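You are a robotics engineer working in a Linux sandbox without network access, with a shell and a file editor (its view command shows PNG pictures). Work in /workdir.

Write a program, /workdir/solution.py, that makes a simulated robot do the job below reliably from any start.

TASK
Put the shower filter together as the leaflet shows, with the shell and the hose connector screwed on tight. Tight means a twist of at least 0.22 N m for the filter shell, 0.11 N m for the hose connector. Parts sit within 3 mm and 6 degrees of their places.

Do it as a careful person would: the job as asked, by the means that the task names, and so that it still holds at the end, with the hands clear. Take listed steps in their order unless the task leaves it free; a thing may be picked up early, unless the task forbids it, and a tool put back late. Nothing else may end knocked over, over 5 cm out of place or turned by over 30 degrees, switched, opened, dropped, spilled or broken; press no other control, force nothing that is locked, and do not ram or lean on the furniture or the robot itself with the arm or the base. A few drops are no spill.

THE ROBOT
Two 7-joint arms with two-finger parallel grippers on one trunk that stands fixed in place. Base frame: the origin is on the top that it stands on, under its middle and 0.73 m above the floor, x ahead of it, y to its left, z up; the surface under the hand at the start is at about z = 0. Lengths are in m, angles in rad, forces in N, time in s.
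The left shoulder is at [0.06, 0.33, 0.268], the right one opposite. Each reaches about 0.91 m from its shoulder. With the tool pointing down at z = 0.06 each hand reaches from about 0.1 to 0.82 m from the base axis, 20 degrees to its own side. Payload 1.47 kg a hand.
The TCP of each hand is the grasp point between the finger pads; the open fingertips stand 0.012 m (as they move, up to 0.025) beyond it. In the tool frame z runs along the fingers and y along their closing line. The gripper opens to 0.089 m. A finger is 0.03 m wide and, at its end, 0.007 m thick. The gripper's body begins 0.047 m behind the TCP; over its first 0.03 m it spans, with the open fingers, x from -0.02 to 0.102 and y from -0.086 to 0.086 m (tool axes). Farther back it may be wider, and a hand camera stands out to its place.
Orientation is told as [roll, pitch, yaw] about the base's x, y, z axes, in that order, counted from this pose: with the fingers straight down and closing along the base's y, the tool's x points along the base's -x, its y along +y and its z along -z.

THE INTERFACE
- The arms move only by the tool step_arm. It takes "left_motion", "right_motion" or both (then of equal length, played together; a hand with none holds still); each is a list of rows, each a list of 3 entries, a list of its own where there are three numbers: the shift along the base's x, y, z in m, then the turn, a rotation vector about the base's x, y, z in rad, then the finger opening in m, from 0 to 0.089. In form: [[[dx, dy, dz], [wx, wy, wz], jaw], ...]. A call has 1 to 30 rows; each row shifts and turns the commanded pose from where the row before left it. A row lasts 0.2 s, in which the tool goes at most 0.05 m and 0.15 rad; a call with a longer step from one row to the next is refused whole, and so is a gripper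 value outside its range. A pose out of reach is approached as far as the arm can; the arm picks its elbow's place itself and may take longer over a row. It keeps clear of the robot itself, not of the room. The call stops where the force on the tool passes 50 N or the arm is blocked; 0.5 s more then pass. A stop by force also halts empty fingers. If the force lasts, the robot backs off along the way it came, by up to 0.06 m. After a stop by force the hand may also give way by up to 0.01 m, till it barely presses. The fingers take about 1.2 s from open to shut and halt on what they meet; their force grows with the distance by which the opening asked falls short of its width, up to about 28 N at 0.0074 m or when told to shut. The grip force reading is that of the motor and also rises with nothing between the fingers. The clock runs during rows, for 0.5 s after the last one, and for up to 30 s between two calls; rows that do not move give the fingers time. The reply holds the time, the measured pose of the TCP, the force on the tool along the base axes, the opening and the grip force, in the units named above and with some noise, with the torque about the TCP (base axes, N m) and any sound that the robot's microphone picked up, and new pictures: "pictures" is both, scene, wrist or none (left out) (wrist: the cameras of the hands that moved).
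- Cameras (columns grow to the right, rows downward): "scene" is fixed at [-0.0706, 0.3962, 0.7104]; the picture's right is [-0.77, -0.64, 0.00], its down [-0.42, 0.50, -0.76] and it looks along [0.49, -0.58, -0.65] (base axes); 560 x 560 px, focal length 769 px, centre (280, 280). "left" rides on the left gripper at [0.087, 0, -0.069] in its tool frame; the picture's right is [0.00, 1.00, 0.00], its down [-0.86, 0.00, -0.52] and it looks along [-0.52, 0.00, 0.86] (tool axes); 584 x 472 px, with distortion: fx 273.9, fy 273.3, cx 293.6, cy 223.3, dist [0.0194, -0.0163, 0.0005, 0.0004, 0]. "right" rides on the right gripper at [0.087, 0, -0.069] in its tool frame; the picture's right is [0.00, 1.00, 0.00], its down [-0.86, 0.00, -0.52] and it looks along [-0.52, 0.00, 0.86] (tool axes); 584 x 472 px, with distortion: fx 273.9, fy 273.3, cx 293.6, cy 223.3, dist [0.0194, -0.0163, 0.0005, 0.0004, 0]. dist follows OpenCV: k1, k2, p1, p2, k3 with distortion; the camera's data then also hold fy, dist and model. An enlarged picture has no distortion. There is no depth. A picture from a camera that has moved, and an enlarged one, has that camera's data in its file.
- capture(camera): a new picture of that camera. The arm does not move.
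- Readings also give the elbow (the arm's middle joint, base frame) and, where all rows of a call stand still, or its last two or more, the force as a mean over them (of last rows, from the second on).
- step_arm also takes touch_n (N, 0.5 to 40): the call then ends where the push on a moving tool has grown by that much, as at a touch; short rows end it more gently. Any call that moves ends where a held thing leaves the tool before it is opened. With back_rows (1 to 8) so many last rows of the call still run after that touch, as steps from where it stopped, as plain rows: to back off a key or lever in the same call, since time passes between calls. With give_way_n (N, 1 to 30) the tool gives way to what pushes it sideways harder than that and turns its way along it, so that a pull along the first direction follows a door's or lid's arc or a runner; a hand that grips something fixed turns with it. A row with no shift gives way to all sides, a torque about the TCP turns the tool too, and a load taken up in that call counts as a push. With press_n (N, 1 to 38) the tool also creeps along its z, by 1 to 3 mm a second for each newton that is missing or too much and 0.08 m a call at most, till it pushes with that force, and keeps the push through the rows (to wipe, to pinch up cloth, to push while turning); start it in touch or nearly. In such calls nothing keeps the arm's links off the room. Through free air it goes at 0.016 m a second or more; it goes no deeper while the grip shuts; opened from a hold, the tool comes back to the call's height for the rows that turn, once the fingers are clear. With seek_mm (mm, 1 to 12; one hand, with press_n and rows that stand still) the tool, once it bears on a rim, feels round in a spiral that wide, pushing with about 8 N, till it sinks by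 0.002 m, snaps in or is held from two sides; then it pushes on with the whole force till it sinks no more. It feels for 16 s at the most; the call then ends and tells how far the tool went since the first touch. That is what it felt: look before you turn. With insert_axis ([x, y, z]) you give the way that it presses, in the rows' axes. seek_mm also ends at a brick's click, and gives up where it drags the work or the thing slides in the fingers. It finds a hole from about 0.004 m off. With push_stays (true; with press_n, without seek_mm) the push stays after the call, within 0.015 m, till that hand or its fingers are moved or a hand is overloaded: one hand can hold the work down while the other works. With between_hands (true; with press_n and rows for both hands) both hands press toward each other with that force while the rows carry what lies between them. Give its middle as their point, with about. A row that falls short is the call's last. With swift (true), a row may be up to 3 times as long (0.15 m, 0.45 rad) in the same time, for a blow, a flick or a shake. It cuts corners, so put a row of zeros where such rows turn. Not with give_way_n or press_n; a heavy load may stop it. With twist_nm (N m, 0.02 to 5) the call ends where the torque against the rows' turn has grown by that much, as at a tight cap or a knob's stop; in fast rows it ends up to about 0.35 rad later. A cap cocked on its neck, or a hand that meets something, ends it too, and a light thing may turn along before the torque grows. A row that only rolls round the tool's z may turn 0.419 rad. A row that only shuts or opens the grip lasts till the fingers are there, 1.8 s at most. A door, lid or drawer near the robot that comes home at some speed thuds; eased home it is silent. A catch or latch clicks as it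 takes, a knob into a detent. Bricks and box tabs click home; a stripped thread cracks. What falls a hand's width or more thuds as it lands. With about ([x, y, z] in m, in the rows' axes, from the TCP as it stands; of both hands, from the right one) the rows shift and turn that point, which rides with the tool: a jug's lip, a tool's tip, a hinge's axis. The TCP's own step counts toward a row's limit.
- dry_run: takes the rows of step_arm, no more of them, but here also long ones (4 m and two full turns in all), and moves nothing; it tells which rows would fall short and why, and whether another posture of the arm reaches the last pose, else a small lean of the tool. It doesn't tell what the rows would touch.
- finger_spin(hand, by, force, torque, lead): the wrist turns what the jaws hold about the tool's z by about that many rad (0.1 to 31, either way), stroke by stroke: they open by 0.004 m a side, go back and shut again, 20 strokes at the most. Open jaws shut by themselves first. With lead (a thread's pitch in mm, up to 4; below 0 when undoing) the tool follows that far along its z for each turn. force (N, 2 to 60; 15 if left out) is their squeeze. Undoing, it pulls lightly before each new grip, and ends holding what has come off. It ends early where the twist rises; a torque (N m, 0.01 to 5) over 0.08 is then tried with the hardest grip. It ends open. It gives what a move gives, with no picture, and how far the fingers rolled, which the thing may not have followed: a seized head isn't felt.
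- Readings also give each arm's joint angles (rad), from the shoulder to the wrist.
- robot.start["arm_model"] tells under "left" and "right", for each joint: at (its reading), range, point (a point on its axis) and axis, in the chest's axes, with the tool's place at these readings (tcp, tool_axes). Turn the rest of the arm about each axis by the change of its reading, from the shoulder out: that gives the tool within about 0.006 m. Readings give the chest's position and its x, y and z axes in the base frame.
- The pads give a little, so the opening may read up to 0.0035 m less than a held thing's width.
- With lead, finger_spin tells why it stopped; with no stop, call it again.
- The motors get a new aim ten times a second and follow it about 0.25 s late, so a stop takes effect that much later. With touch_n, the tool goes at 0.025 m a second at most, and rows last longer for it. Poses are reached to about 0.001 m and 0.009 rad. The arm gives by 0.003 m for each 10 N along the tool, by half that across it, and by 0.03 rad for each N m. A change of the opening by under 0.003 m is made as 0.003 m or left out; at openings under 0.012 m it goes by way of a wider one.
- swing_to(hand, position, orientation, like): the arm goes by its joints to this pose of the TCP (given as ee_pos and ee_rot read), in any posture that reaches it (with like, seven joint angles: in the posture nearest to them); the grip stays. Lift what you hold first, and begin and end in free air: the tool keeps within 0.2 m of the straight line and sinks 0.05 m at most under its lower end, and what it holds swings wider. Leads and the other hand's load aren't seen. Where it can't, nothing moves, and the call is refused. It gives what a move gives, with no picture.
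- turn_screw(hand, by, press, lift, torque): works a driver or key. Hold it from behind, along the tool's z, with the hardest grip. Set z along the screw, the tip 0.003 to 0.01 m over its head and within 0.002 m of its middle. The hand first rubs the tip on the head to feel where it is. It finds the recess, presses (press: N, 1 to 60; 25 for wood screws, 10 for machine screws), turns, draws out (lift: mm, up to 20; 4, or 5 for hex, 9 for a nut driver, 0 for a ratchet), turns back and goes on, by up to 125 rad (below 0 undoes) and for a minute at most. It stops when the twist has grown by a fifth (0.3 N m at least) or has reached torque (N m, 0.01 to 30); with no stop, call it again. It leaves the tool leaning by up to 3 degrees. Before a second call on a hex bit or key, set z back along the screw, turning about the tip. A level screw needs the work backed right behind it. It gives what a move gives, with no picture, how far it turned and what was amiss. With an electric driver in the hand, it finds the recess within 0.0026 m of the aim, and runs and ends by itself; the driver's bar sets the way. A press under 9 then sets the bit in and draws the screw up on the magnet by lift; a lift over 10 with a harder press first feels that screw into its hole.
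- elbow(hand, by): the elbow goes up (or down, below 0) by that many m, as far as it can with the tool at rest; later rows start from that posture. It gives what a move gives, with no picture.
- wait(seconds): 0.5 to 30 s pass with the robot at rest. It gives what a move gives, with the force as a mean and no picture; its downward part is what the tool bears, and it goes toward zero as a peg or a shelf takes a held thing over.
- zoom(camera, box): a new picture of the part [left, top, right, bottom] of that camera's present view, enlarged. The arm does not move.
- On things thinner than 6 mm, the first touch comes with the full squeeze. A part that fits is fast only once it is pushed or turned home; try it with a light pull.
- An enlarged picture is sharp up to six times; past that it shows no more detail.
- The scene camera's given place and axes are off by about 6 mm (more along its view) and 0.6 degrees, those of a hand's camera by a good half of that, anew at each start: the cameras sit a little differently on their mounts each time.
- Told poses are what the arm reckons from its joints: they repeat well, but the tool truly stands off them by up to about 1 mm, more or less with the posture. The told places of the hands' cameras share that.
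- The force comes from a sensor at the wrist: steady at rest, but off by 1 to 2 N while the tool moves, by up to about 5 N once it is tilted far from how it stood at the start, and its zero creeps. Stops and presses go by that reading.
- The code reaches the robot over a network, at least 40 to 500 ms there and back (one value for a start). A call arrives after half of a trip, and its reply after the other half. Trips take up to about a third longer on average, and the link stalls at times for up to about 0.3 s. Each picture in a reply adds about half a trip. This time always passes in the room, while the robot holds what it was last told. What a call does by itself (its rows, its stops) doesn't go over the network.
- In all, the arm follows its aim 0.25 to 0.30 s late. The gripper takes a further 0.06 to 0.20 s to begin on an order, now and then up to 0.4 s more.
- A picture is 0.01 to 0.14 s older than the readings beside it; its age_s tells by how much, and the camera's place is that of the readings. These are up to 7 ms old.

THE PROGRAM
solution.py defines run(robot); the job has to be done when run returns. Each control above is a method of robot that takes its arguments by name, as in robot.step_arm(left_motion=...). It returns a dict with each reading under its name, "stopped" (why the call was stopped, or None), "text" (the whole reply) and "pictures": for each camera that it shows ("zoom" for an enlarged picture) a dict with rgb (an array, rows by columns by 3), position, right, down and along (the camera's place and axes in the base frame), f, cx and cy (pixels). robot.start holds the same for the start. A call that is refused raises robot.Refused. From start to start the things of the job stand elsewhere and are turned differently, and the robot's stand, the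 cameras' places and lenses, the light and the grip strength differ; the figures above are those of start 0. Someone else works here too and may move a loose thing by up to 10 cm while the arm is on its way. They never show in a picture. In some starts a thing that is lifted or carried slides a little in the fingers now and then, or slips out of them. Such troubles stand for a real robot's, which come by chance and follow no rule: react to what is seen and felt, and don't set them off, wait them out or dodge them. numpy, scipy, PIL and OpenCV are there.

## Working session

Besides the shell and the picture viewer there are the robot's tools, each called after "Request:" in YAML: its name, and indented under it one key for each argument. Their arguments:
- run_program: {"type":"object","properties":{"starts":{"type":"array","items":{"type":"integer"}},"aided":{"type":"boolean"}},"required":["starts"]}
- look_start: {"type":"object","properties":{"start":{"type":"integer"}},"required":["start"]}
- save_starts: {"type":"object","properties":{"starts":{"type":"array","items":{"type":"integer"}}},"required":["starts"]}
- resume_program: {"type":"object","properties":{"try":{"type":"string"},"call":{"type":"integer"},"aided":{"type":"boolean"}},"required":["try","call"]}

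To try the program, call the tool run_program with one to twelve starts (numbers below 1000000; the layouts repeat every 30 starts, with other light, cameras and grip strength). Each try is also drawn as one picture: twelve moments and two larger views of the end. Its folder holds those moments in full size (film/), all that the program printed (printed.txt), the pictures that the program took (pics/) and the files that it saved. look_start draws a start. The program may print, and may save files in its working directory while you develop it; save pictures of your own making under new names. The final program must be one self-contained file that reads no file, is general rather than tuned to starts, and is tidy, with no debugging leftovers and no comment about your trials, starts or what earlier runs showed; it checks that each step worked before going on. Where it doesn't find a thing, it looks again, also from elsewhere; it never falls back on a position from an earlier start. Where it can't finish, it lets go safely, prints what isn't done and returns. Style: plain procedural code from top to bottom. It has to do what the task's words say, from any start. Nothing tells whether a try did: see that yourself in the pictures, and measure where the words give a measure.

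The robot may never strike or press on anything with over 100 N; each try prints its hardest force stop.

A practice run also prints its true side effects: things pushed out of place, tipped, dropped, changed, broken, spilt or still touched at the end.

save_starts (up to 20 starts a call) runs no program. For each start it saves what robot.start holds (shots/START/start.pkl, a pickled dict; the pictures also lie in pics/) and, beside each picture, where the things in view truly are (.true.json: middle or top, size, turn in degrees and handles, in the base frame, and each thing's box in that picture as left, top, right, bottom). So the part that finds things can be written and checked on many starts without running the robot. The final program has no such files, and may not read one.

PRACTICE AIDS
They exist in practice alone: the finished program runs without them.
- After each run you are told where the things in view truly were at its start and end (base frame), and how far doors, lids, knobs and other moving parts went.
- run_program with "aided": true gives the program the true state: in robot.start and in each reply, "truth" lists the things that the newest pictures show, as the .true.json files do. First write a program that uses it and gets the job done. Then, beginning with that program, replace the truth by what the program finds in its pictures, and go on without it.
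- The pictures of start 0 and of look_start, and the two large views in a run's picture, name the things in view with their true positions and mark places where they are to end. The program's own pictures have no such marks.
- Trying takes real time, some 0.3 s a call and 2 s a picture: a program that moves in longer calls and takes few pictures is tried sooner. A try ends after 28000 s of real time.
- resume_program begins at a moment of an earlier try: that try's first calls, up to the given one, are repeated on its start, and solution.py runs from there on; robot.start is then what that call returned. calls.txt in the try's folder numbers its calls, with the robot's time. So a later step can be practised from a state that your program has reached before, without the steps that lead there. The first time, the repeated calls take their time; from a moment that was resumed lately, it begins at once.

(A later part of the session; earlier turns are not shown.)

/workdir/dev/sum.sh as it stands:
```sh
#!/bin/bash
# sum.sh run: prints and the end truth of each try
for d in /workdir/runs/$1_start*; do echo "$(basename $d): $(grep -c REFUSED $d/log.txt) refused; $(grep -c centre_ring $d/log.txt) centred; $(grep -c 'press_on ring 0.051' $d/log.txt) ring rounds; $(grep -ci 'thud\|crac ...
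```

```bash
cd /workdir && dev/sum.sh 058 | grep -v "^ " | cut -c1-100; cat src/[a-z]_*.py > solution.py; wc solution.py; md5sum solution.py; cp solution.py dev/solution_059.py
```

```text
058_start226: 0 refused; 0 centred; 1 ring rounds; 0 sounds;  358 721 END cpu 78 rss 389
058_start227: 0 refused; 1 centred; 0 ring rounds; 0 sounds;  412 860 END cpu 106 rss 398
058_start228: 0 refused; 0 centred; 1 ring rounds; 0 sounds;  331 763 END cpu 72 rss 395
058_start229: 1 refused; 0 centred; 0 ring rounds; 0 sounds;  377 720 END cpu 95 rss 396
058_start230: 0 refused; 1 centred; 0 ring rounds; 0 sounds;  341 747 END cpu 72 rss 395
058_start231: 0 refused; 0 centred; 1 ring rounds; 0 sounds;  354 841 END cpu 69 rss 386
058_start232: 4 refused; 1 centred; 0 ring rounds; 0 sounds;  503 1036 END cpu 150 rss 431
058_start233: 0 refused; 1 centred; 1 ring rounds; 0 sounds;  342 705 END cpu 75 rss 396
 1597 10426 79689 solution.py
6a14ff31150a16d0bd87e29ef6b7dff3  solution.py
```

Request:
run_program:
  starts: [234,235,236,237,238,239,1022,2045]

```text
start 234: the program ran to its end; ended at 1120 s after 494 calls; force stops 0; side effects: none; picture: runs/059_start234/film.png
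truly, at the start (base frame, m): filter cup middle [0.295, -0.088, 0.038], turned 167.0 degrees; strainer middle [0.114, -0.034, 0.031], turned 43.0 degrees; pleated cartridge middle [0.334, 0.052, 0.039], turned -168.0 degrees; sealing ring middle [0.215, -0.175, 0.02], turned -90.0 degrees; filter shell middle [0.34, -0.22, 0.045], turned 144.0 degrees; hose connector middle [0.365, -0.07, 0.028], turned -74.0 degrees; shower filter leaflet middle [0.533, -0.074, 0.133], turned -91.0 degrees; teal work board middle [0.27, -0.05, 0.009], turned -90.0 degrees
truly, at the end (base frame, m): filter cup middle [0.214, 0.057, 0.038], turned 173.0 degrees; sealing ring middle [0.214, 0.057, 0.053], turned -74.0 degrees; filter shell middle [0.214, 0.057, 0.09], turned -42.0 degrees; hose connector middle [0.214, 0.057, 0.13], turned -118.0 degrees; face cloth middle [0.412, 0.493, 0.018], its own corners [[0.47, 0.495, 0.003], [0.446, 0.391, 0.018], [0.392, 0.371, 0.029], [0.469, 0.609, 0.003]], 29% lying open
Trying again: the fingers did not close on the strainer.
Trying again: the right arm was stopped on its way (stopped (right hand): the held thing left the tool; the commanded pose is now the measured one).
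The shell is tightened with 0.47 N m.
The connector is tightened with 0.23 N m.
The filter is put together.

start 235: the program ran to its end; ended at 1328 s after 539 calls; force stops 0; side effects: none; picture: runs/059_start235/film.png
truly, at the start (base frame, m): filter cup middle [0.252, -0.088, 0.038], turned -179.0 degrees; strainer middle [0.181, -0.006, 0.035], turned 65.0 degrees; pleated cartridge middle [0.387, 0.118, 0.039], turned -146.0 degrees; sealing ring middle [0.209, -0.166, 0.02], turned -92.0 degrees; filter shell middle [0.333, -0.255, 0.045], turned 35.0 degrees; hose connector middle [0.376, -0.049, 0.028], turned 127.0 degrees; shower filter leaflet middle [0.54, -0.002, 0.133], turned -90.0 degrees; teal work board middle [0.269, -0.043, 0.009], turned -92.0 degrees
truly, at the end (base frame, m): filter cup middle [0.257, -0.087, 0.038], turned 84.0 degrees; pleated cartridge middle [0.258, -0.085, 0.071], turned 115.0 degrees; sealing ring middle [0.257, -0.088, 0.053], turned 174.0 degrees; filter shell middle [0.257, -0.087, 0.09], turned -112.0 degrees; hose connector middle [0.424, 0.006, 0.013], turned 5.0 degrees; face cloth middle [0.412, 0.493, 0.018], its own corners [[0.47, 0.495, 0.003], [0.446, 0.391, 0.018], [0.392, 0.371, 0.029], [0.469, 0.609, 0.003]], 29% lying open
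Trying again: the fingers did not close on the cartridge.
The shell is tightened with 0.54 N m.
Trying again: the right arm was stopped on its way (stopped (right hand): the held thing left the tool; the commanded pose is now the measured one).
Trying again: the right hand finds no free way to its work.
Trying again: the left hand finds no free way to its work.
Trying again: the right hand finds no free way to its work.
Trying again: the right hand finds no free way to its work.
Trying again: the left hand finds no free way to its work.
Trying again: the right hand finds no free way to its work.
Trying again: the right hand finds no free way to its work.
Trying again: the left hand finds no free way to its work.
Trying again: the right hand finds no free way to its work.
Trying again: the right hand finds no free way to its work.
Trying again: the left hand finds no free way to its work.
Trying again: the right hand finds no free way to its work.
Trying again: the right hand finds no free way to its work.
Trying again: the left hand finds no free way to its work.
Not fitted: connector

start 236: the program ran to its end; ended at 758 s after 340 calls; force stops 0; side effects: none; picture: runs/059_start236/film.png
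truly, at the start (base frame, m): filter cup middle [0.344, -0.433, 0.028], turned -37.0 degrees; strainer middle [0.194, 0.01, 0.035], turned -62.0 degrees; pleated cartridge middle [0.381, 0.036, 0.039], turned -23.0 degrees; sealing ring middle [0.273, -0.286, 0.02], turned -90.0 degrees; filter shell middle [0.43, -0.108, 0.045], turned 112.0 degrees; hose connector middle [0.448, -0.197, 0.028], turned 66.0 degrees; shower filter leaflet middle [0.59, -0.053, 0.133], turned -88.0 degrees; teal work board middle [0.328, -0.161, 0.009], turned -90.0 degrees
truly, at the end (base frame, m): filter cup middle [0.273, -0.155, 0.038], turned -38.0 degrees; pleated cartridge middle [0.274, -0.154, 0.071], turned -23.0 degrees; sealing ring middle [0.273, -0.155, 0.053], turned -91.0 degrees; filter shell middle [0.273, -0.155, 0.091], turned 110.0 degrees; hose connector middle [0.273, -0.155, 0.13], turned -148.0 degrees; face cloth middle [0.462, 0.393, 0.018], its own corners [[0.519, 0.395, 0.003], [0.496, 0.292, 0.018], [0.442, 0.271, 0.029], [0.519, 0.51, 0.003]], 29% lying open
The shell is tightened with 0.39 N m.
The connector is tightened with 0.23 N m.
The filter is put together.

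start 237: the program ran to its end; ended at 794 s after 350 calls; force stops 0; side effects: none; picture: runs/059_start237/film.png
truly, at the start (base frame, m): filter cup middle [0.3, 0.016, 0.038], turned -88.0 degrees; strainer middle [0.196, 0.062, 0.035], turned 61.0 degrees; pleated cartridge middle [0.408, 0.022, 0.039], turned -49.0 degrees; sealing ring middle [0.249, -0.11, 0.02], turned -88.0 degrees; filter shell middle [0.398, -0.141, 0.045], turned -85.0 degrees; hose connector middle [0.359, 0.105, 0.028], turned 156.0 degrees; shower filter leaflet middle [0.584, 0.105, 0.133], turned -86.0 degrees; teal work board middle [0.3, 0.016, 0.009], turned -88.0 degrees
truly, at the end (base frame, m): filter cup middle [0.26, 0.001, 0.038], turned -44.0 degrees; pleated cartridge middle [0.259, 0.001, 0.071], turned 10.0 degrees; sealing ring middle [0.26, 0.0, 0.053], turned -23.0 degrees; filter shell middle [0.26, 0.001, 0.09], turned 14.0 degrees; hose connector middle [0.26, 0.001, 0.13], turned -99.0 degrees; face cloth middle [0.462, 0.543, 0.018], its own corners [[0.52, 0.545, 0.003], [0.496, 0.441, 0.018], [0.442, 0.421, 0.029], [0.519, 0.659, 0.003]], 29% lying open
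The shell is tightened with 0.42 N m.
The connector is tightened with 0.27 N m.
The filter is put together.

start 238: the program ran to its end; ended at 704 s after 372 calls; force stops 0; side effects: none; picture: runs/059_start238/film.png
truly, at the start (base frame, m): filter cup middle [0.291, 0.138, 0.038], turned -100.0 degrees; strainer middle [0.201, 0.17, 0.035], turned 105.0 degrees; pleated cartridge middle [0.409, 0.176, 0.039], turned -35.0 degrees; sealing ring middle [0.266, -0.123, 0.02], turned -91.0 degrees; filter shell middle [0.413, -0.216, 0.045], turned 111.0 degrees; hose connector middle [0.352, -0.14, 0.028], turned -157.0 degrees; shower filter leaflet middle [0.581, -0.015, 0.133], turned -90.0 degrees; teal work board middle [0.323, 0.001, 0.009], turned -91.0 degrees
truly, at the end (base frame, m): filter cup middle [0.26, 0.01, 0.038], turned 107.0 degrees; strainer middle [0.26, 0.01, 0.059], turned -26.0 degrees; pleated cartridge middle [0.259, 0.01, 0.071], turned -173.0 degrees; sealing ring middle [0.261, 0.01, 0.053], turned 130.0 degrees; filter shell middle [0.26, 0.01, 0.09], turned -78.0 degrees; hose connector middle [0.26, 0.01, 0.13], turned -25.0 degrees; face cloth middle [0.462, 0.543, 0.018], its own corners [[0.52, 0.545, 0.003], [0.496, 0.441, 0.018], [0.442, 0.421, 0.029], [0.519, 0.659, 0.003]], 29% lying open
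The shell is tightened with 0.87 N m.
The connector is tightened with 0.31 N m.
The filter is put together.

start 239: the program ran to its end; ended at 793 s after 399 calls; force stops 0; side effects: none; picture: runs/059_start239/film.png
truly, at the start (base frame, m): filter cup middle [0.425, -0.174, 0.038], turned -86.0 degrees; strainer middle [0.235, 0.066, 0.035], turned 10.0 degrees; pleated cartridge middle [0.408, 0.135, 0.039], turned 112.0 degrees; sealing ring middle [0.266, -0.07, 0.02], turned -89.0 degrees; filter shell middle [0.392, -0.075, 0.045], turned -104.0 degrees; hose connector middle [0.403, 0.0, 0.028], turned -163.0 degrees; shower filter leaflet middle [0.594, 0.087, 0.133], turned -88.0 degrees; teal work board middle [0.319, 0.056, 0.009], turned -89.0 degrees
truly, at the end (base frame, m): filter cup middle [0.315, 0.039, 0.038], turned 178.0 degrees; strainer middle [0.315, 0.039, 0.059], turned -100.0 degrees; pleated cartridge middle [0.315, 0.038, 0.071], turned 2.0 degrees; sealing ring middle [0.315, 0.039, 0.053], turned 155.0 degrees; filter shell middle [0.315, 0.039, 0.09], turned 51.0 degrees; hose connector middle [0.315, 0.039, 0.13], turned 132.0 degrees; face cloth middle [0.462, 0.593, 0.018], its own corners [[0.519, 0.595, 0.003], [0.496, 0.492, 0.018], [0.442, 0.471, 0.029], [0.519, 0.71, 0.003]], 29% lying open
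Trying again: the shell is not where it was seen.
The shell is tightened with 0.40 N m.
The connector is tightened with 0.31 N m.
The filter is put together.

start 1022: the program ran to its end; ended at 771 s after 351 calls; force stops 0; side effects: none; picture: runs/059_start1022/film.png
truly, at the start (base frame, m): filter cup middle [0.384, 0.183, 0.038], turned -21.0 degrees; strainer middle [0.24, 0.099, 0.035], turned -135.0 degrees; pleated cartridge middle [0.439, -0.044, 0.039], turned -1.0 degrees; sealing ring middle [0.24, -0.18, 0.02], turned -93.0 degrees; filter shell middle [0.407, -0.159, 0.045], turned 42.0 degrees; hose connector middle [0.372, -0.001, 0.028], turned 144.0 degrees; shower filter leaflet middle [0.593, -0.039, 0.133], turned -92.0 degrees; teal work board middle [0.302, -0.058, 0.009], turned -93.0 degrees; face cloth middle [0.462, 0.493, 0.018], its own corners [[0.52, 0.495, 0.003], [0.496, 0.391, 0.018], [0.442, 0.371, 0.029], [0.519, 0.609, 0.003]], 29% lying open
truly, at the end (base frame, m): filter cup middle [0.249, -0.037, 0.038], turned 134.0 degrees; strainer middle [0.249, -0.037, 0.059], turned 5.0 degrees; pleated cartridge middle [0.249, -0.037, 0.071], turned 139.0 degrees; sealing ring middle [0.249, -0.037, 0.053], turned 44.0 degrees; filter shell middle [0.249, -0.037, 0.09], turned 133.0 degrees; hose connector middle [0.249, -0.037, 0.13], turned -38.0 degrees; face cloth middle [0.462, 0.493, 0.018], its own corners [[0.52, 0.495, 0.003], [0.496, 0.391, 0.018], [0.442, 0.371, 0.029], [0.519, 0.609, 0.003]], 29% lying open
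The shell is tightened with 0.41 N m.
The connector is tightened with 0.26 N m.
The filter is put together.

start 2045: the program ran to its end; ended at 1013 s after 457 calls; force stops 0; side effects: none; picture: runs/059_start2045/film.png
truly, at the start (base frame, m): filter cup middle [0.24, 0.066, 0.038], turned 100.0 degrees; strainer middle [0.146, 0.12, 0.035], turned -85.0 degrees; pleated cartridge middle [0.359, 0.252, 0.039], turned -65.0 degrees; sealing ring middle [0.224, -0.037, 0.02], turned -89.0 degrees; filter shell middle [0.39, -0.125, 0.045], turned 103.0 degrees; hose connector middle [0.387, 0.191, 0.028], turned -3.0 degrees; shower filter leaflet middle [0.544, 0.032, 0.133], turned -91.0 degrees; teal work board middle [0.278, 0.089, 0.009], turned -89.0 degrees
truly, at the end (base frame, m): filter cup middle [0.311, 0.055, 0.038], turned 115.0 degrees; pleated cartridge middle [0.312, 0.056, 0.071], turned -35.0 degrees; sealing ring middle [0.311, 0.055, 0.053], turned -61.0 degrees; filter shell middle [0.311, 0.055, 0.09], turned 129.0 degrees; hose connector middle [0.311, 0.055, 0.13], turned -3.0 degrees; face cloth middle [0.412, 0.593, 0.018], its own corners [[0.47, 0.595, 0.003], [0.446, 0.491, 0.018], [0.392, 0.471, 0.029], [0.469, 0.709, 0.003]], 29% lying open
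Trying again: the cup did not come up with the hand.
Trying again: the fingers did not close on the cartridge.
The shell is tightened with 0.38 N m.
The connector is tightened with 0.25 N m.
The filter is put together.
```

```bash
cd /workdir && ls && md5sum solution.py && wc -l src/*.py && cat src/f_steps.py
```

```text
__pycache__
dev
pics
runs
shots
solution.py
src
start0
6a14ff31150a16d0bd87e29ef6b7dff3  solution.py
  244 src/a_head.py
  125 src/b_vision.py
  207 src/c_arm.py
   97 src/d_move.py
  386 src/e_find.py
  538 src/f_steps.py
 1597 total
# ---------------------------------------------------------------- taking and setting down

def cup_of(job):
    return job.parts[STAGES[job.stage]]


def carried(job, hand):
    """The pose in the room of what a hand holds."""
    position, rot = tool_of(job, hand)
    foot, axis = job.held[hand][1]
    return position + rot @ foot, rot @ axis


def note_hold(job, hand, name, pose):
    position, rot = tool_of(job, hand)
    job.held[hand] = name, ((pose[0] - position) @ rot, pose[1] @ rot)


def tool_for(job, hand, pose, bearing):
    """The tool pose that brings the held part to a pose, with the closing line across `bearing`."""
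    foot, axis = job.held[hand][1]
    rot = frame(pose[1], direction(bearing - np.pi / 2)) @ frame(axis, [0, 1, 0]).T
    return pose[0] - rot @ foot, rot


def backed(tool, by):
    return shifted(tool, -by * tool[1][:, 2])


def turn_between(a, b):
    return float(np.linalg.norm(turn_vector(a[1] @ b[1].T)))


def loose_jaw(name):
    """The opening at which the fingers pass a part; the ring is taken from within."""
    return 0.02 if name == "ring" else WIDTH[name] + 0.014


def grasp(name, pose, bearing, lean=0.0, corner=0, roll=0.0):
    """The tool pose that grips a part across its axis, in the pads' middle or, by `corner` 1 or -1, at their edge."""
    across = direction(bearing - np.pi / 2)
    rot = frame(-pose[1], np.cross(across, -pose[1])) @ turn([0, 0, roll]) @ turn([0, lean, 0])
    depth = min(GRASP_DEPTH[name], 0.005) if corner else GRASP_DEPTH[name]
    point = pose[0] + pose[1] * (GRASP_HEIGHT[name] - 0.003 * abs(corner))
    return point - rot @ [0.009 * corner, 0, fingertip(WIDTH[name]) - depth], rot


def free_grasps(job, hand, name, loyalty):
    """Ways to a grasp of a part that touch nothing else, straight ones first; `loyalty` favours the present turn."""
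    pose, balls, ranked = job.parts[name], hand_balls(loose_jaw(name)), []
    lying = abs(pose[1][2]) < 0.7
    bearings = np.arctan2(pose[1][1], pose[1][0]) + np.arange(0, 2 * np.pi, np.pi if lying else np.pi / 12)
    rolls = np.arange(-3, 4) * 0.2 if lying else [0.0]
    sizes = [0.0] if name == "ring" else np.arange(0, 2.5, 0.15)
    for size in sizes:
        for bearing, lean, corner, roll in itertools.product(bearings, {size, -size}, (0, 1, -1), rolls):
            if corner and not lean:
                continue
            tool = grasp(name, pose, bearing, lean, corner, roll)
            centres = np.array([backed(tool, by)[0] + balls[:, :3] @ tool[1].T for by in np.linspace(0, HOVER, 6)])
            room = min(clearance(job, centres, balls[:, 3], [name]).min(), 0.016)
            if room > 0.001 and (part_distance(name, pose, centres) - balls[:, 3]).min() > 0:
                merit = 25 * room - size - 0.3 * abs(corner) - 2 * abs(roll) - 0.35 * (lean > 0) + 0.3 * (lean == 0)
                ranked.append((merit - loyalty * turn_between(tool, job.aim[hand]), [backed(tool, HOVER), tool]))
        ranked.sort(key=lambda entry: entry[0])
        while ranked and (ranked[-1][0] > 0.2 - size or size == sizes[-1]):
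            yield ranked.pop()[1]


def reach_first(job, hand, choices):
    """Travel to the first of several runs of tool poses that the arm can make, and give that run."""
    for tools in itertools.islice(choices, 160):
        if travel(job, hand, tools):
            return tools
    raise Setback(f"the {hand} hand finds no free way to its work")


def close_on(job, hand, name, tool):
    """Feel the way to a grasp and grip the part."""
    if move(job, hand, tool, 0.005, touch_n=4):
        raise Setback(f"the fingers met something on their way to the {name}")
    if name == "ring":
        for jaw in np.linspace(0.026, WIDTH[name], 3):
            grip(job, hand, jaw)
    elif abs(grip(job, hand, 0) - WIDTH[name]) > 0.004:
        raise Setback(f"the fingers did not close on the {name}")


def hand_for(job, point):
    """The hand that is better placed for a point; now and then the left one gets its turn at the middle."""
    return "left" if point[1] > (-0.15 if job.setbacks % 3 == 2 else 0.15) else "right"


def take(job, name):
    """Lift a part, and give the hand that has it."""
    hand = hand_for(job, job.parts[name][0])
    park(job, OTHER[hand])
    if not job.mount[hand].any():
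        calibrate(job, hand)
    job.missed.append((name, middle(name, job.parts[name])))
    grip(job, hand, loose_jaw(name))
    reach_first(job, hand, free_grasps(job, hand, name, 0.03))
    examine(job, hand, name)
    examine_neighbours(job, hand, name)
    _, tool = reach_first(job, hand, free_grasps(job, hand, name, 0.1))
    close_on(job, hand, name, tool)
    job.missed.pop()
    note_hold(job, hand, name, job.parts.pop(name))
    if step(job, hand, UP * 0.05, rows=7):
        raise Setback(f"the {name} did not come up with the hand")
    check_hold(job, hand)
    return hand


def check_hold(job, hand):
    """See that a hand still has its part, and where it has slid to."""
    name, pose = job.held[hand][0], carried(job, hand)
    rot, pinch = tool_of(job, hand)[1], pose[0] + pose[1] * GRASP_HEIGHT[name]
    turns = [turn(rot[:, 1] * by) for by in (0, 0.15, -0.15, 0.3, -0.3)]
    poses = [(pinch + by @ (pose[0] - pinch) - UP * down, by @ pose[1]) for by in turns for down in (0, 0.005)]
    rating, seen = search(name, poses, [look(job, hand, middle(name, pose), 0.055)], {}, 0.003)
    if rating < SEEN:
        raise Setback(f"the {name} is not in the hand as it should be")
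    slid = np.linalg.norm(seen[0] - pose[0]) + 0.02 * angle(seen[1], pose[1])
    if slid > (0.006 if name == "ring" else 0.002):
        note_hold(job, hand, name, seen)


def withdraw(job, hand):
    """Back off along the fingers, and upward if they lean, till the hand is clear."""
    tool = job.aim[hand]
    way = unit(0.3 * UP - tool[1][:, 2])
    tools = [shifted(tool, way * by) for by in np.arange(0, 0.13, 0.01)]
    move(job, hand, max(tools, key=lambda there: min(hand_clearance(job, there, job.jaw[hand]), 0.025)), 0.012)


def release(job, hand):
    name = job.held[hand][0]
    job.parts[name], job.held[hand] = carried(job, hand), None
    grip(job, hand, loose_jaw(name))
    withdraw(job, hand)


def holder(foot, bearing):
    """The left hand's way to its grip round the cup, from the side and a little from above."""
    rot = frame(direction(bearing, 1.92), UP)
    tool = foot + UP * 0.026 - rot[:, 2] * 0.011, rot
    return [shifted(backed(tool, 0.06), UP * 0.03), backed(tool, 0.045), tool]


def site_room(job, foot, skip):
    """The room that the holding hand has at a site of the cup, for each of its bearings."""
    balls = hand_balls(OPEN)
    centres = [[at + balls[:, :3] @ rot.T for at, rot in holder(foot, bearing)] for bearing in HOLD_BEARINGS]
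    return dict(zip(HOLD_BEARINGS, (room_distance(job, np.array(centres), skip) - balls[:, 3]).min((1, 2))))


def site_merit(job, name, foot):
    """How well a spot suits a part; for the cup it is below 0 where the work cannot be done."""
    gap = room_distance(job, foot + np.outer([0.005, 0.03, 0.06], UP), [name]).min() - RADIUS[name]
    merit = min(gap - 0.022, 0.04, board_margin(job, foot) - 0.04)
    if name in STAGES:
        room = max(site_room(job, foot, [name] + ORDER[:-1]).values())
        return min(merit, -3 * box_distance(foot[:2], *SITE), room - 0.01)
    if name != ORDER[job.stage]:
        merit = min(merit, box_distance((foot - cup_of(job)[0])[:2], *HOLD_LANE))
    return merit - 0.03 * np.linalg.norm(foot - WORKPLACE)


def regrip_merit(job, name, pose):
    """How well a lying part can be taken anew, by a hand that leans in over its top from its own side."""
    tool = grasp(name, pose, np.arctan2(pose[1][1], pose[1][0]) + np.pi, 1.1 - angle(pose[1], UP))
    room = min(hand_clearance(job, backed(tool, by), loose_jaw(name)) for by in (0.02, HOVER))
    return 40 * min(room, 0.016) + SIDE[hand_for(job, pose[0])] * pose[1][1]


def set_down(job, hand):
    """Stand the held part on a free spot of the board, or lay it there if this grip cannot stand it up."""
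    name, ranked = job.held[hand][0], []
    grid = itertools.product(np.arange(-0.09, 0.1, 0.015), np.arange(-0.2, 0.21, 0.02), [BOARD_TOP])
    spots = sorted(job.board[0] + np.array(list(grid)) @ job.board[1].T, key=lambda spot: -site_merit(job, name, spot))
    righting = [size for size in (0, 0.2, 0.4, 0.55) if np.tan(size) * HEIGHT[name] < 0.043]
    for size in righting + lying_tilts(name)[:1]:
        for i, tilt, bearing in itertools.product((0, 4, 12), {size, -size}, np.arange(12) * np.pi / 6):
            pose = at_rest(job, name, spots[i], direction(bearing, tilt))
            tool = tool_for(job, hand, pose, bearing)
            room = min(hand_clearance(job, backed(tool, by), loose_jaw(name)) for by in (0, 0.03))
            if room > 0.001:
                merit = 25 * min(room, 0.016) - 5 * size - 0.03 * i - 0.1 * turn_between(tool, job.aim[hand])
                ranked.append((merit + (regrip_merit(job, name, pose) if size > 1 else 0), tool))
    ranked.sort(key=lambda entry: -entry[0])
    _, tool = reach_first(job, hand, [[shifted(tool, UP * 0.05), tool] for _, tool in ranked])
    sink = np.clip(hand_clearance(job, tool, WIDTH[name]) / 2 - 0.0005, 0, 0.003)
    move(job, hand, shifted(tool, -UP * sink), 0.002, touch_n=2.5)
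    release(job, hand)


def set_cup(job):
    """See to it that the cup stands where both hands can work on it."""
    name, least = STAGES[job.stage], -0.005 if job.stage else 0.003
    for _ in range(4):
        foot, axis = cup_of(job)
        if angle(axis, UP) < 0.4 and site_merit(job, name, foot * [1, 1, 0] + UP * BOARD_TOP) > least:
            return
        hand = take(job, name)
        set_down(job, hand)
        examine(job, hand, name)
    raise Setback("the cup does not stand where it can be worked on")


def make_room(job, name):
    """Put a part's nearest neighbour aside if no grasp is free."""
    gaps = {other: np.linalg.norm(pose[0] - job.parts[name][0]) for other, pose in besides(job, name).items()}
    if min(gaps.values()) < 0.12 and not on_cup(job, name) and not any(free_grasps(job, "right", name, 0)):
        set_down(job, take(job, min(gaps, key=gaps.get)))


def fetch(job, name):
    """Get a part into a hand along the fingers, standing it up first if need be, and give that hand."""
    make_room(job, name)
    for _ in range(4):
        hand = take(job, name)
        if angle(job.held[hand][1][1], -UP) < 0.12:
            return hand
        set_down(job, hand)
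        examine(job, hand, name)
    raise Setback(f"the {name} cannot be gripped straight")


# ---------------------------------------------------------------- fitting

def bearing_of(tool):
    """The side on which a tool that points downward has its camera, or the way in which a lying one points."""
    return np.arctan2(tool[1][1, 1], tool[1][0, 1]) + np.pi / 2


def bearings_near(job, hand):
    """Bearings all round, the nearest to the hand's present one first."""
    return bearing_of(job.aim[hand]) + np.array([0, 1, -1, 2, -2, 3, -3, 4]) * np.pi / 4


def turned(tool, by):
    """The poses on a tool's way as it screws down by this angle."""
    return [(tool[0], turn(-UP * by * share) @ tool[1]) for share in (0, 0.5, 1)]


def entered(job, name, pose):
    """Whether a part has found its way into or onto the cup, and only has to go down."""
    offset = pose[0] - cup_of(job)[0]
    return np.hypot(*offset[:2]) < 0.009 and 0.015 < offset[2] < ENTERED[name]


def put_on(job, hand, name):
    """Lower the held part onto the cup, start its thread if it has one, and let go."""
    def way(bearing):
        foot = cup_of(job)[0]
        top = HEIGHT[STAGES[job.stage]]
        over, low = (tool_for(job, hand, (foot + UP * z, UP), bearing) for z in (top + 0.02, LOWERED[name]))
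        return [shifted(over, direction(bearing) * -0.05), over, *turned(low, LONG_STROKE * (name in TWIST))]

    bearings = [bearing for bearing in bearings_near(job, hand)
                if hand_clearance(job, way(bearing)[2], loose_jaw(name), STAGES) > 0.005]
    reach_first(job, hand, map(way, bearings))
    check_hold(job, hand)
    examine(job, hand, STAGES[job.stage])
    if not stands(cup_of(job)) or angle(job.held[hand][1][1], -UP) > 0.2:
        raise Setback(f"the {name} cannot be set straight on the cup")
    _, over, low, *_ = way(bearing_of(job.aim[hand]))
    if move(job, hand, over, 0.01):
        raise Setback(f"the {name} did not arrive over the cup")
    if not move(job, hand, low, 0.002, touch_n=2.5):
        examine(job, hand, STAGES[job.stage])
    for spiral in (3, 4, 6):
        if (carried(job, hand)[0] - cup_of(job)[0])[2] > ENTERED[name] and name != "ring":
            step(job, hand, rows=3, press_n=10, seek_mm=spiral, insert_axis=[0, 0, -1])
    if not entered(job, name, carried(job, hand)):
        raise Setback(f"the {name} does not go onto the cup")
    if name in TWIST:
        to_axis = carried(job, hand)[0] - tool_of(job, hand)[0]
        step(job, hand, spin=-UP * LONG_STROKE, rows=30, press_n=5, twist_nm=0.08, insert_axis=[0, 0, -1],
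             about=to_axis.tolist())
    release(job, hand)


def come_over(job, name, bearings, stroke=0.0):
    """Bring the right hand over the part on the cup, with room to turn by `stroke`, and give its bearing."""
    foot = cup_of(job)[0]
    top = max(HEIGHT[STAGES[job.stage]], (job.parts[name][0] - foot)[2] + HEIGHT[name])
    reach_first(job, "right", [[tool_down(foot + UP * (top + 0.05), bearing),
                                *turned(tool_down(foot + UP * (top - 0.02), bearing), stroke)] for bearing in bearings])
    return bearing_of(job.aim["right"])


def above_seat(job, name):
    """Look at the part on the cup, and tell how far its highest side is above its place."""
    if name not in TWIST:
        examine(job, "right", STAGES[job.stage])
    examine(job, "right", name)
    foot, axis = job.parts[name]
    if not on_cup(job, name):
        raise Setback(f"the {name} is not on the cup")
    if name in TWIST:
        job.parts[STAGES[job.stage]] = np.array([*foot[:2], cup_of(job)[0][2]]), UP
    return (foot - cup_of(job)[0])[2] + RADIUS[name] * np.hypot(*axis[:2]) - SEAT[name]


def press_on(job, name, jaw, force, level, aside=np.zeros(3)):
    """Press on the part on the cup, drawing the fingertips in from `aside`; tells their height over `level`."""
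    foot, bearing = cup_of(job)[0], bearing_of(job.aim["right"])
    top = middle(name, job.parts[name])[2] + rest_height(name, -job.parts[name][1]) - foot[2]
    near, deep = (tool_down(foot + aside + UP * (z + fingertip(jaw)), bearing)
                  for z in (max(top, HEIGHT["cup"]) + 0.005, level - 0.004))
    move(job, "right", tool_down([*foot[:2], max(job.aim["right"][0][2], near[0][2])], bearing))
    grip(job, "right", jaw)
    if not move(job, "right", near, 0.005, touch_n=3):
        move(job, "right", deep, 0.001, touch_n=4)
    step(job, "right", rows=10, press_n=force)
    if aside.any():
        step(job, "right", -aside, rows=12, press_n=force)
    height = tool_of(job, "right")[0][2] - fingertip(jaw) - foot[2] - level
    if name == "ring":
        grip(job, "right", 0.07)  # fingers that have slid down its sides would lift the cup by it
    return height


def press_home(job, name):
    """Push the strainer or the cartridge down onto its seat."""
    come_over(job, name, bearings_near(job, "right"))
    above_seat(job, name)
    for force in (12, 24, 38):
        if press_on(job, name, 0.02 * (name == "cartridge"), force, SEAT[name] + HEIGHT[name]) < 0.0015:
            return
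    raise Setback(f"the {name} does not go down onto its seat")


def centre_ring(job):
    """Take the cocked ring by its sides, lift it clear of the cup's rim and lower it again on the cup's axis."""
    centre, foot = middle("ring", job.parts["ring"]), cup_of(job)[0]
    tool = tool_down(centre + UP * (fingertip(0.057) - 0.006), bearing_of(job.aim["right"]))
    grip(job, "right", 0.07)
    move(job, "right", shifted(tool, UP * (job.aim["right"][0] - tool[0])))
    if not move(job, "right", tool, 0.005, touch_n=3):
        grip(job, "right", 0.057)
        step(job, "right", UP * 0.021, rows=6)
        step(job, "right", (foot - centre) * [1, 1, 0], rows=2)
        step(job, "right", -UP * 0.021, rows=21, touch_n=7)
        grip(job, "right", 0.07)
    withdraw(job, "right")


def face_ring(job, quarter_turns):
    """Turn the closing line across the ring's slope, or by a quarter turn along it; gives the way down that slope."""
    low = np.arctan2(*job.parts["ring"][1][1::-1])
    bearings = low + np.pi * (quarter_turns / 2 + np.arange(2))
    come_over(job, "ring", sorted(bearings, key=lambda bearing: -np.cos(bearing - bearing_of(job.aim["right"]))))
    return direction(low)


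def seat_ring(job):
    """Centre the ring; if it still hangs on the cup's rim, draw it over with one finger. Then push it down the neck."""
    come_over(job, "ring", bearings_near(job, "right"))
    high = above_seat(job, "ring")
    for steep, force in ((0.3, 8), (0.17, 12), (0.3, 5), (0.17, 12)):
        if angle(job.parts["ring"][1], UP) > steep and high > 0.008:
            face_ring(job, 0)
            centre_ring(job)
            high = above_seat(job, "ring")
        downhill = face_ring(job, 1)
        if high < 0.008 or press_on(job, "ring", 0.051, force, HEIGHT["cup"], 0.0025 * downhill) < 0.003:
            high = min(high, press_on(job, "ring", 0.056, 4, SEAT["ring"] + HEIGHT["ring"]))
        withdraw(job, "right")
        before, high = high, above_seat(job, "ring")
        if max(before, high) < 0.005:
            return
    raise Setback("the ring does not go down onto the shoulder")


def grip_on_cup(job, name):
    tool = grasp(name, (job.parts[name][0], UP), bearing_of(job.aim["right"]))
    grip(job, "right", loose_jaw(name))
    move(job, "right", shifted(tool, UP * (job.aim["right"][0] - tool[0])))
    close_on(job, "right", name, tool)


def turn_back(job, name, bearing):
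    """Open the right hand, turn it back to a bearing and grip again."""
    back = (bearing - bearing_of(job.aim["right"]) + 0.5) % (2 * np.pi) - 0.5
    grip(job, "right", loose_jaw(name))
    step(job, "right", spin=UP * back, rows=1 + int(abs(back) / 0.148))
    close_on(job, "right", name, grasp(name, job.parts[name], bearing))


def run_down(job, name):
    """Turn a part down its thread in long strokes till it sinks no more; the cup's own friction holds against that."""
    bearing = come_over(job, name, bearings_near(job, "right"), LONG_STROKE)
    left, sunk = above_seat(job, name), []
    grip_on_cup(job, name)
    for _ in range(10):
        before = tool_of(job, "right")[0]
        stopped = step(job, "right", spin=-UP * LONG_STROKE, rows=30, press_n=4, twist_nm=0.09)
        sunk.append((before - tool_of(job, "right")[0])[2])
        still = sunk[-1] < 0.0004 and (stopped or len(sunk) > 3 and sum(sunk[-2:]) < 0.0008)
        if still and left - sum(sunk) < 0.004:
            break
        if sunk[-1] < 0.0002 and not stopped and left - sum(sunk) >= 0.004:
            step(job, "right", rows=3, press_n=8, seek_mm=4)
            job.parts[name] = job.parts[name][0] + (tool_of(job, "right")[0] - before) * [1, 1, 0], UP
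        job.parts[name] = job.parts[name][0] - UP * sunk[-1], UP
        turn_back(job, name, bearing)
    grip(job, "right", loose_jaw(name))
    withdraw(job, "right")
    if above_seat(job, name) > 0.0035:
        raise Setback(f"the {name} does not run down its thread")


def hold_cup(job, name):
    """Take the cup in the left hand, first putting the loose connector aside if it is in the way."""
    foot = cup_of(job)[0]
    if name == "shell" and "connector" in job.parts and max(site_room(job, foot, STAGES + [name]).values()) <= 0:
        set_down(job, take(job, "connector"))
    rooms = site_room(job, foot, STAGES + [name])
    bearings = sorted(rooms, key=lambda bearing: -min(rooms[bearing], 0.012))
    park(job, "right")
    grip(job, "left", OPEN)
    _, near, hold = reach_first(job, "left", [holder(foot, bearing) for bearing in bearings if rooms[bearing] > 0])
    if move(job, "left", near, 0.005, touch_n=4):
        raise Setback("the left hand met something on its way to the cup")
    close_on(job, "left", "cup", hold)


def tighten(job, name):
    """With the cup in the left hand, turn the part on in small steps till the twist stays well over what is asked."""
    away = bearing_of(job.aim["left"])
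    bearing = come_over(job, name, away + SHORT_STROKE * np.array([0.5, 1, 0, 1.5, -0.5]), SHORT_STROKE)
    above_seat(job, name)
    zero = reading(job, "right", "moment")[2]
    grip_on_cup(job, name)
    twists, reached = [0.0, 0.0], 0.0
    while reached < TWIST[name] and len(twists) < 90:
        if turn_between(tool_down(UP, bearing), job.aim["right"]) > SHORT_STROKE - 0.04:
            turn_back(job, name, bearing)
        missing = TWIST[name] - max(twists[-1], 0)
        step(job, "right", spin=-UP * (missing > 0) * (0.012 + missing / STIFFNESS))
        twists.append(reading(job, "right", "moment")[2] - zero)
        reached = max(reached, np.median(twists[-3:]))
    grip(job, "right", loose_jaw(name))
    if reached < 1.25 * TIGHT[name]:
        raise Setback(f"the {name} does not get tight")
    print(f"The {name} is tightened with {reached:.2f} N m.")


def add_part(job, name):
    """Fit the next part; it may already be on the cup from an earlier attempt."""
    if not on_cup(job, name):
        set_cup(job)
    if not entered(job, name, job.parts[name]):
        put_on(job, fetch(job, name), name)
    park(job, "left")
    if name in TWIST:
        run_down(job, name)
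        hold_cup(job, name)
        tighten(job, name)
    elif name == "ring":
        seat_ring(job)
    else:
        press_home(job, name)
    del job.parts[name]
    job.parts[STAGES[job.stage + 1]] = job.parts.pop(STAGES[job.stage])
    job.stage, job.setbacks = job.stage + 1, 0
    withdraw(job, "right")
    if name in TWIST:
        park(job, "right")
        grip(job, "left", OPEN)
        withdraw(job, "left")


# ---------------------------------------------------------------- the job

def new_job(robot):
    start, unseen = robot.start, (np.array([9.0, 0, 0]), np.eye(3))
    job = SimpleNamespace(robot=robot, reply=start, stage=0, setbacks=0, parts={}, boxes={}, missed=[],
                          board=unseen, leaflet=unseen, held=dict.fromkeys(SIDE), jaw=dict.fromkeys(SIDE, OPEN),
                          mount={hand: np.zeros(6) for hand in SIDE}, cast={hand: np.zeros(2) for hand in SIDE})
    job.dead_ends = dict.fromkeys(SIDE, 0)
    job.arm = {hand: load_arm(start, hand) for hand in SIDE}
    job.aim = {hand: tool_of(job, hand) for hand in SIDE}
    return job


def let_go(job):
    """Put down what the hands carry, open them and draw them back, the upper one first."""
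    for hand in sorted(SIDE, key=lambda hand: -tool_of(job, hand)[0][2]):
        width = reading(job, hand, "gripper_width")
        if job.held[hand] and width > 0.005:
            step(job, hand, UP * max(0.0, 0.2 - job.aim[hand][0][2]), rows=15)
            set_down(job, hand)
        else:
            job.held[hand] = None
            grip(job, hand, min(width + 0.014, OPEN) if job.jaw[hand] == 0 else job.jaw[hand])
            withdraw(job, hand)


def work(job):
    """Fit all that is not yet fitted; when a step keeps going wrong, the cameras are calibrated anew."""
    if job.setbacks % 5 == 4:
        job.mount = {hand: np.zeros(6) for hand in SIDE}
    survey(job)
    if not job.mount["right"].any():
        calibrate(job, "right")
    for name in ORDER[job.stage:]:
        if name not in job.parts:
            survey(job)
        add_part(job, name)
    survey(job)
    if angle(cup_of(job)[1], UP) > 0.4:
        set_cup(job)


def run(robot):
    job = new_job(robot)
    for _ in range(MOST_SETBACKS):
        try:
            let_go(job)
            work(job)
            break
        except (Setback, robot.Refused) as setback:
            job.setbacks += 1
            print(f"Trying again: {setback}.")
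    try:
        let_go(job)
        for hand in SIDE:
            park(job, hand)
    except (Setback, robot.Refused) as setback:
        print(f"The hands are not back at the sides: {setback}.")
    if job.stage < len(ORDER):
        print("Not fitted:", ", ".join(ORDER[job.stage:]))
    else:
        print("The filter is put together.")
```

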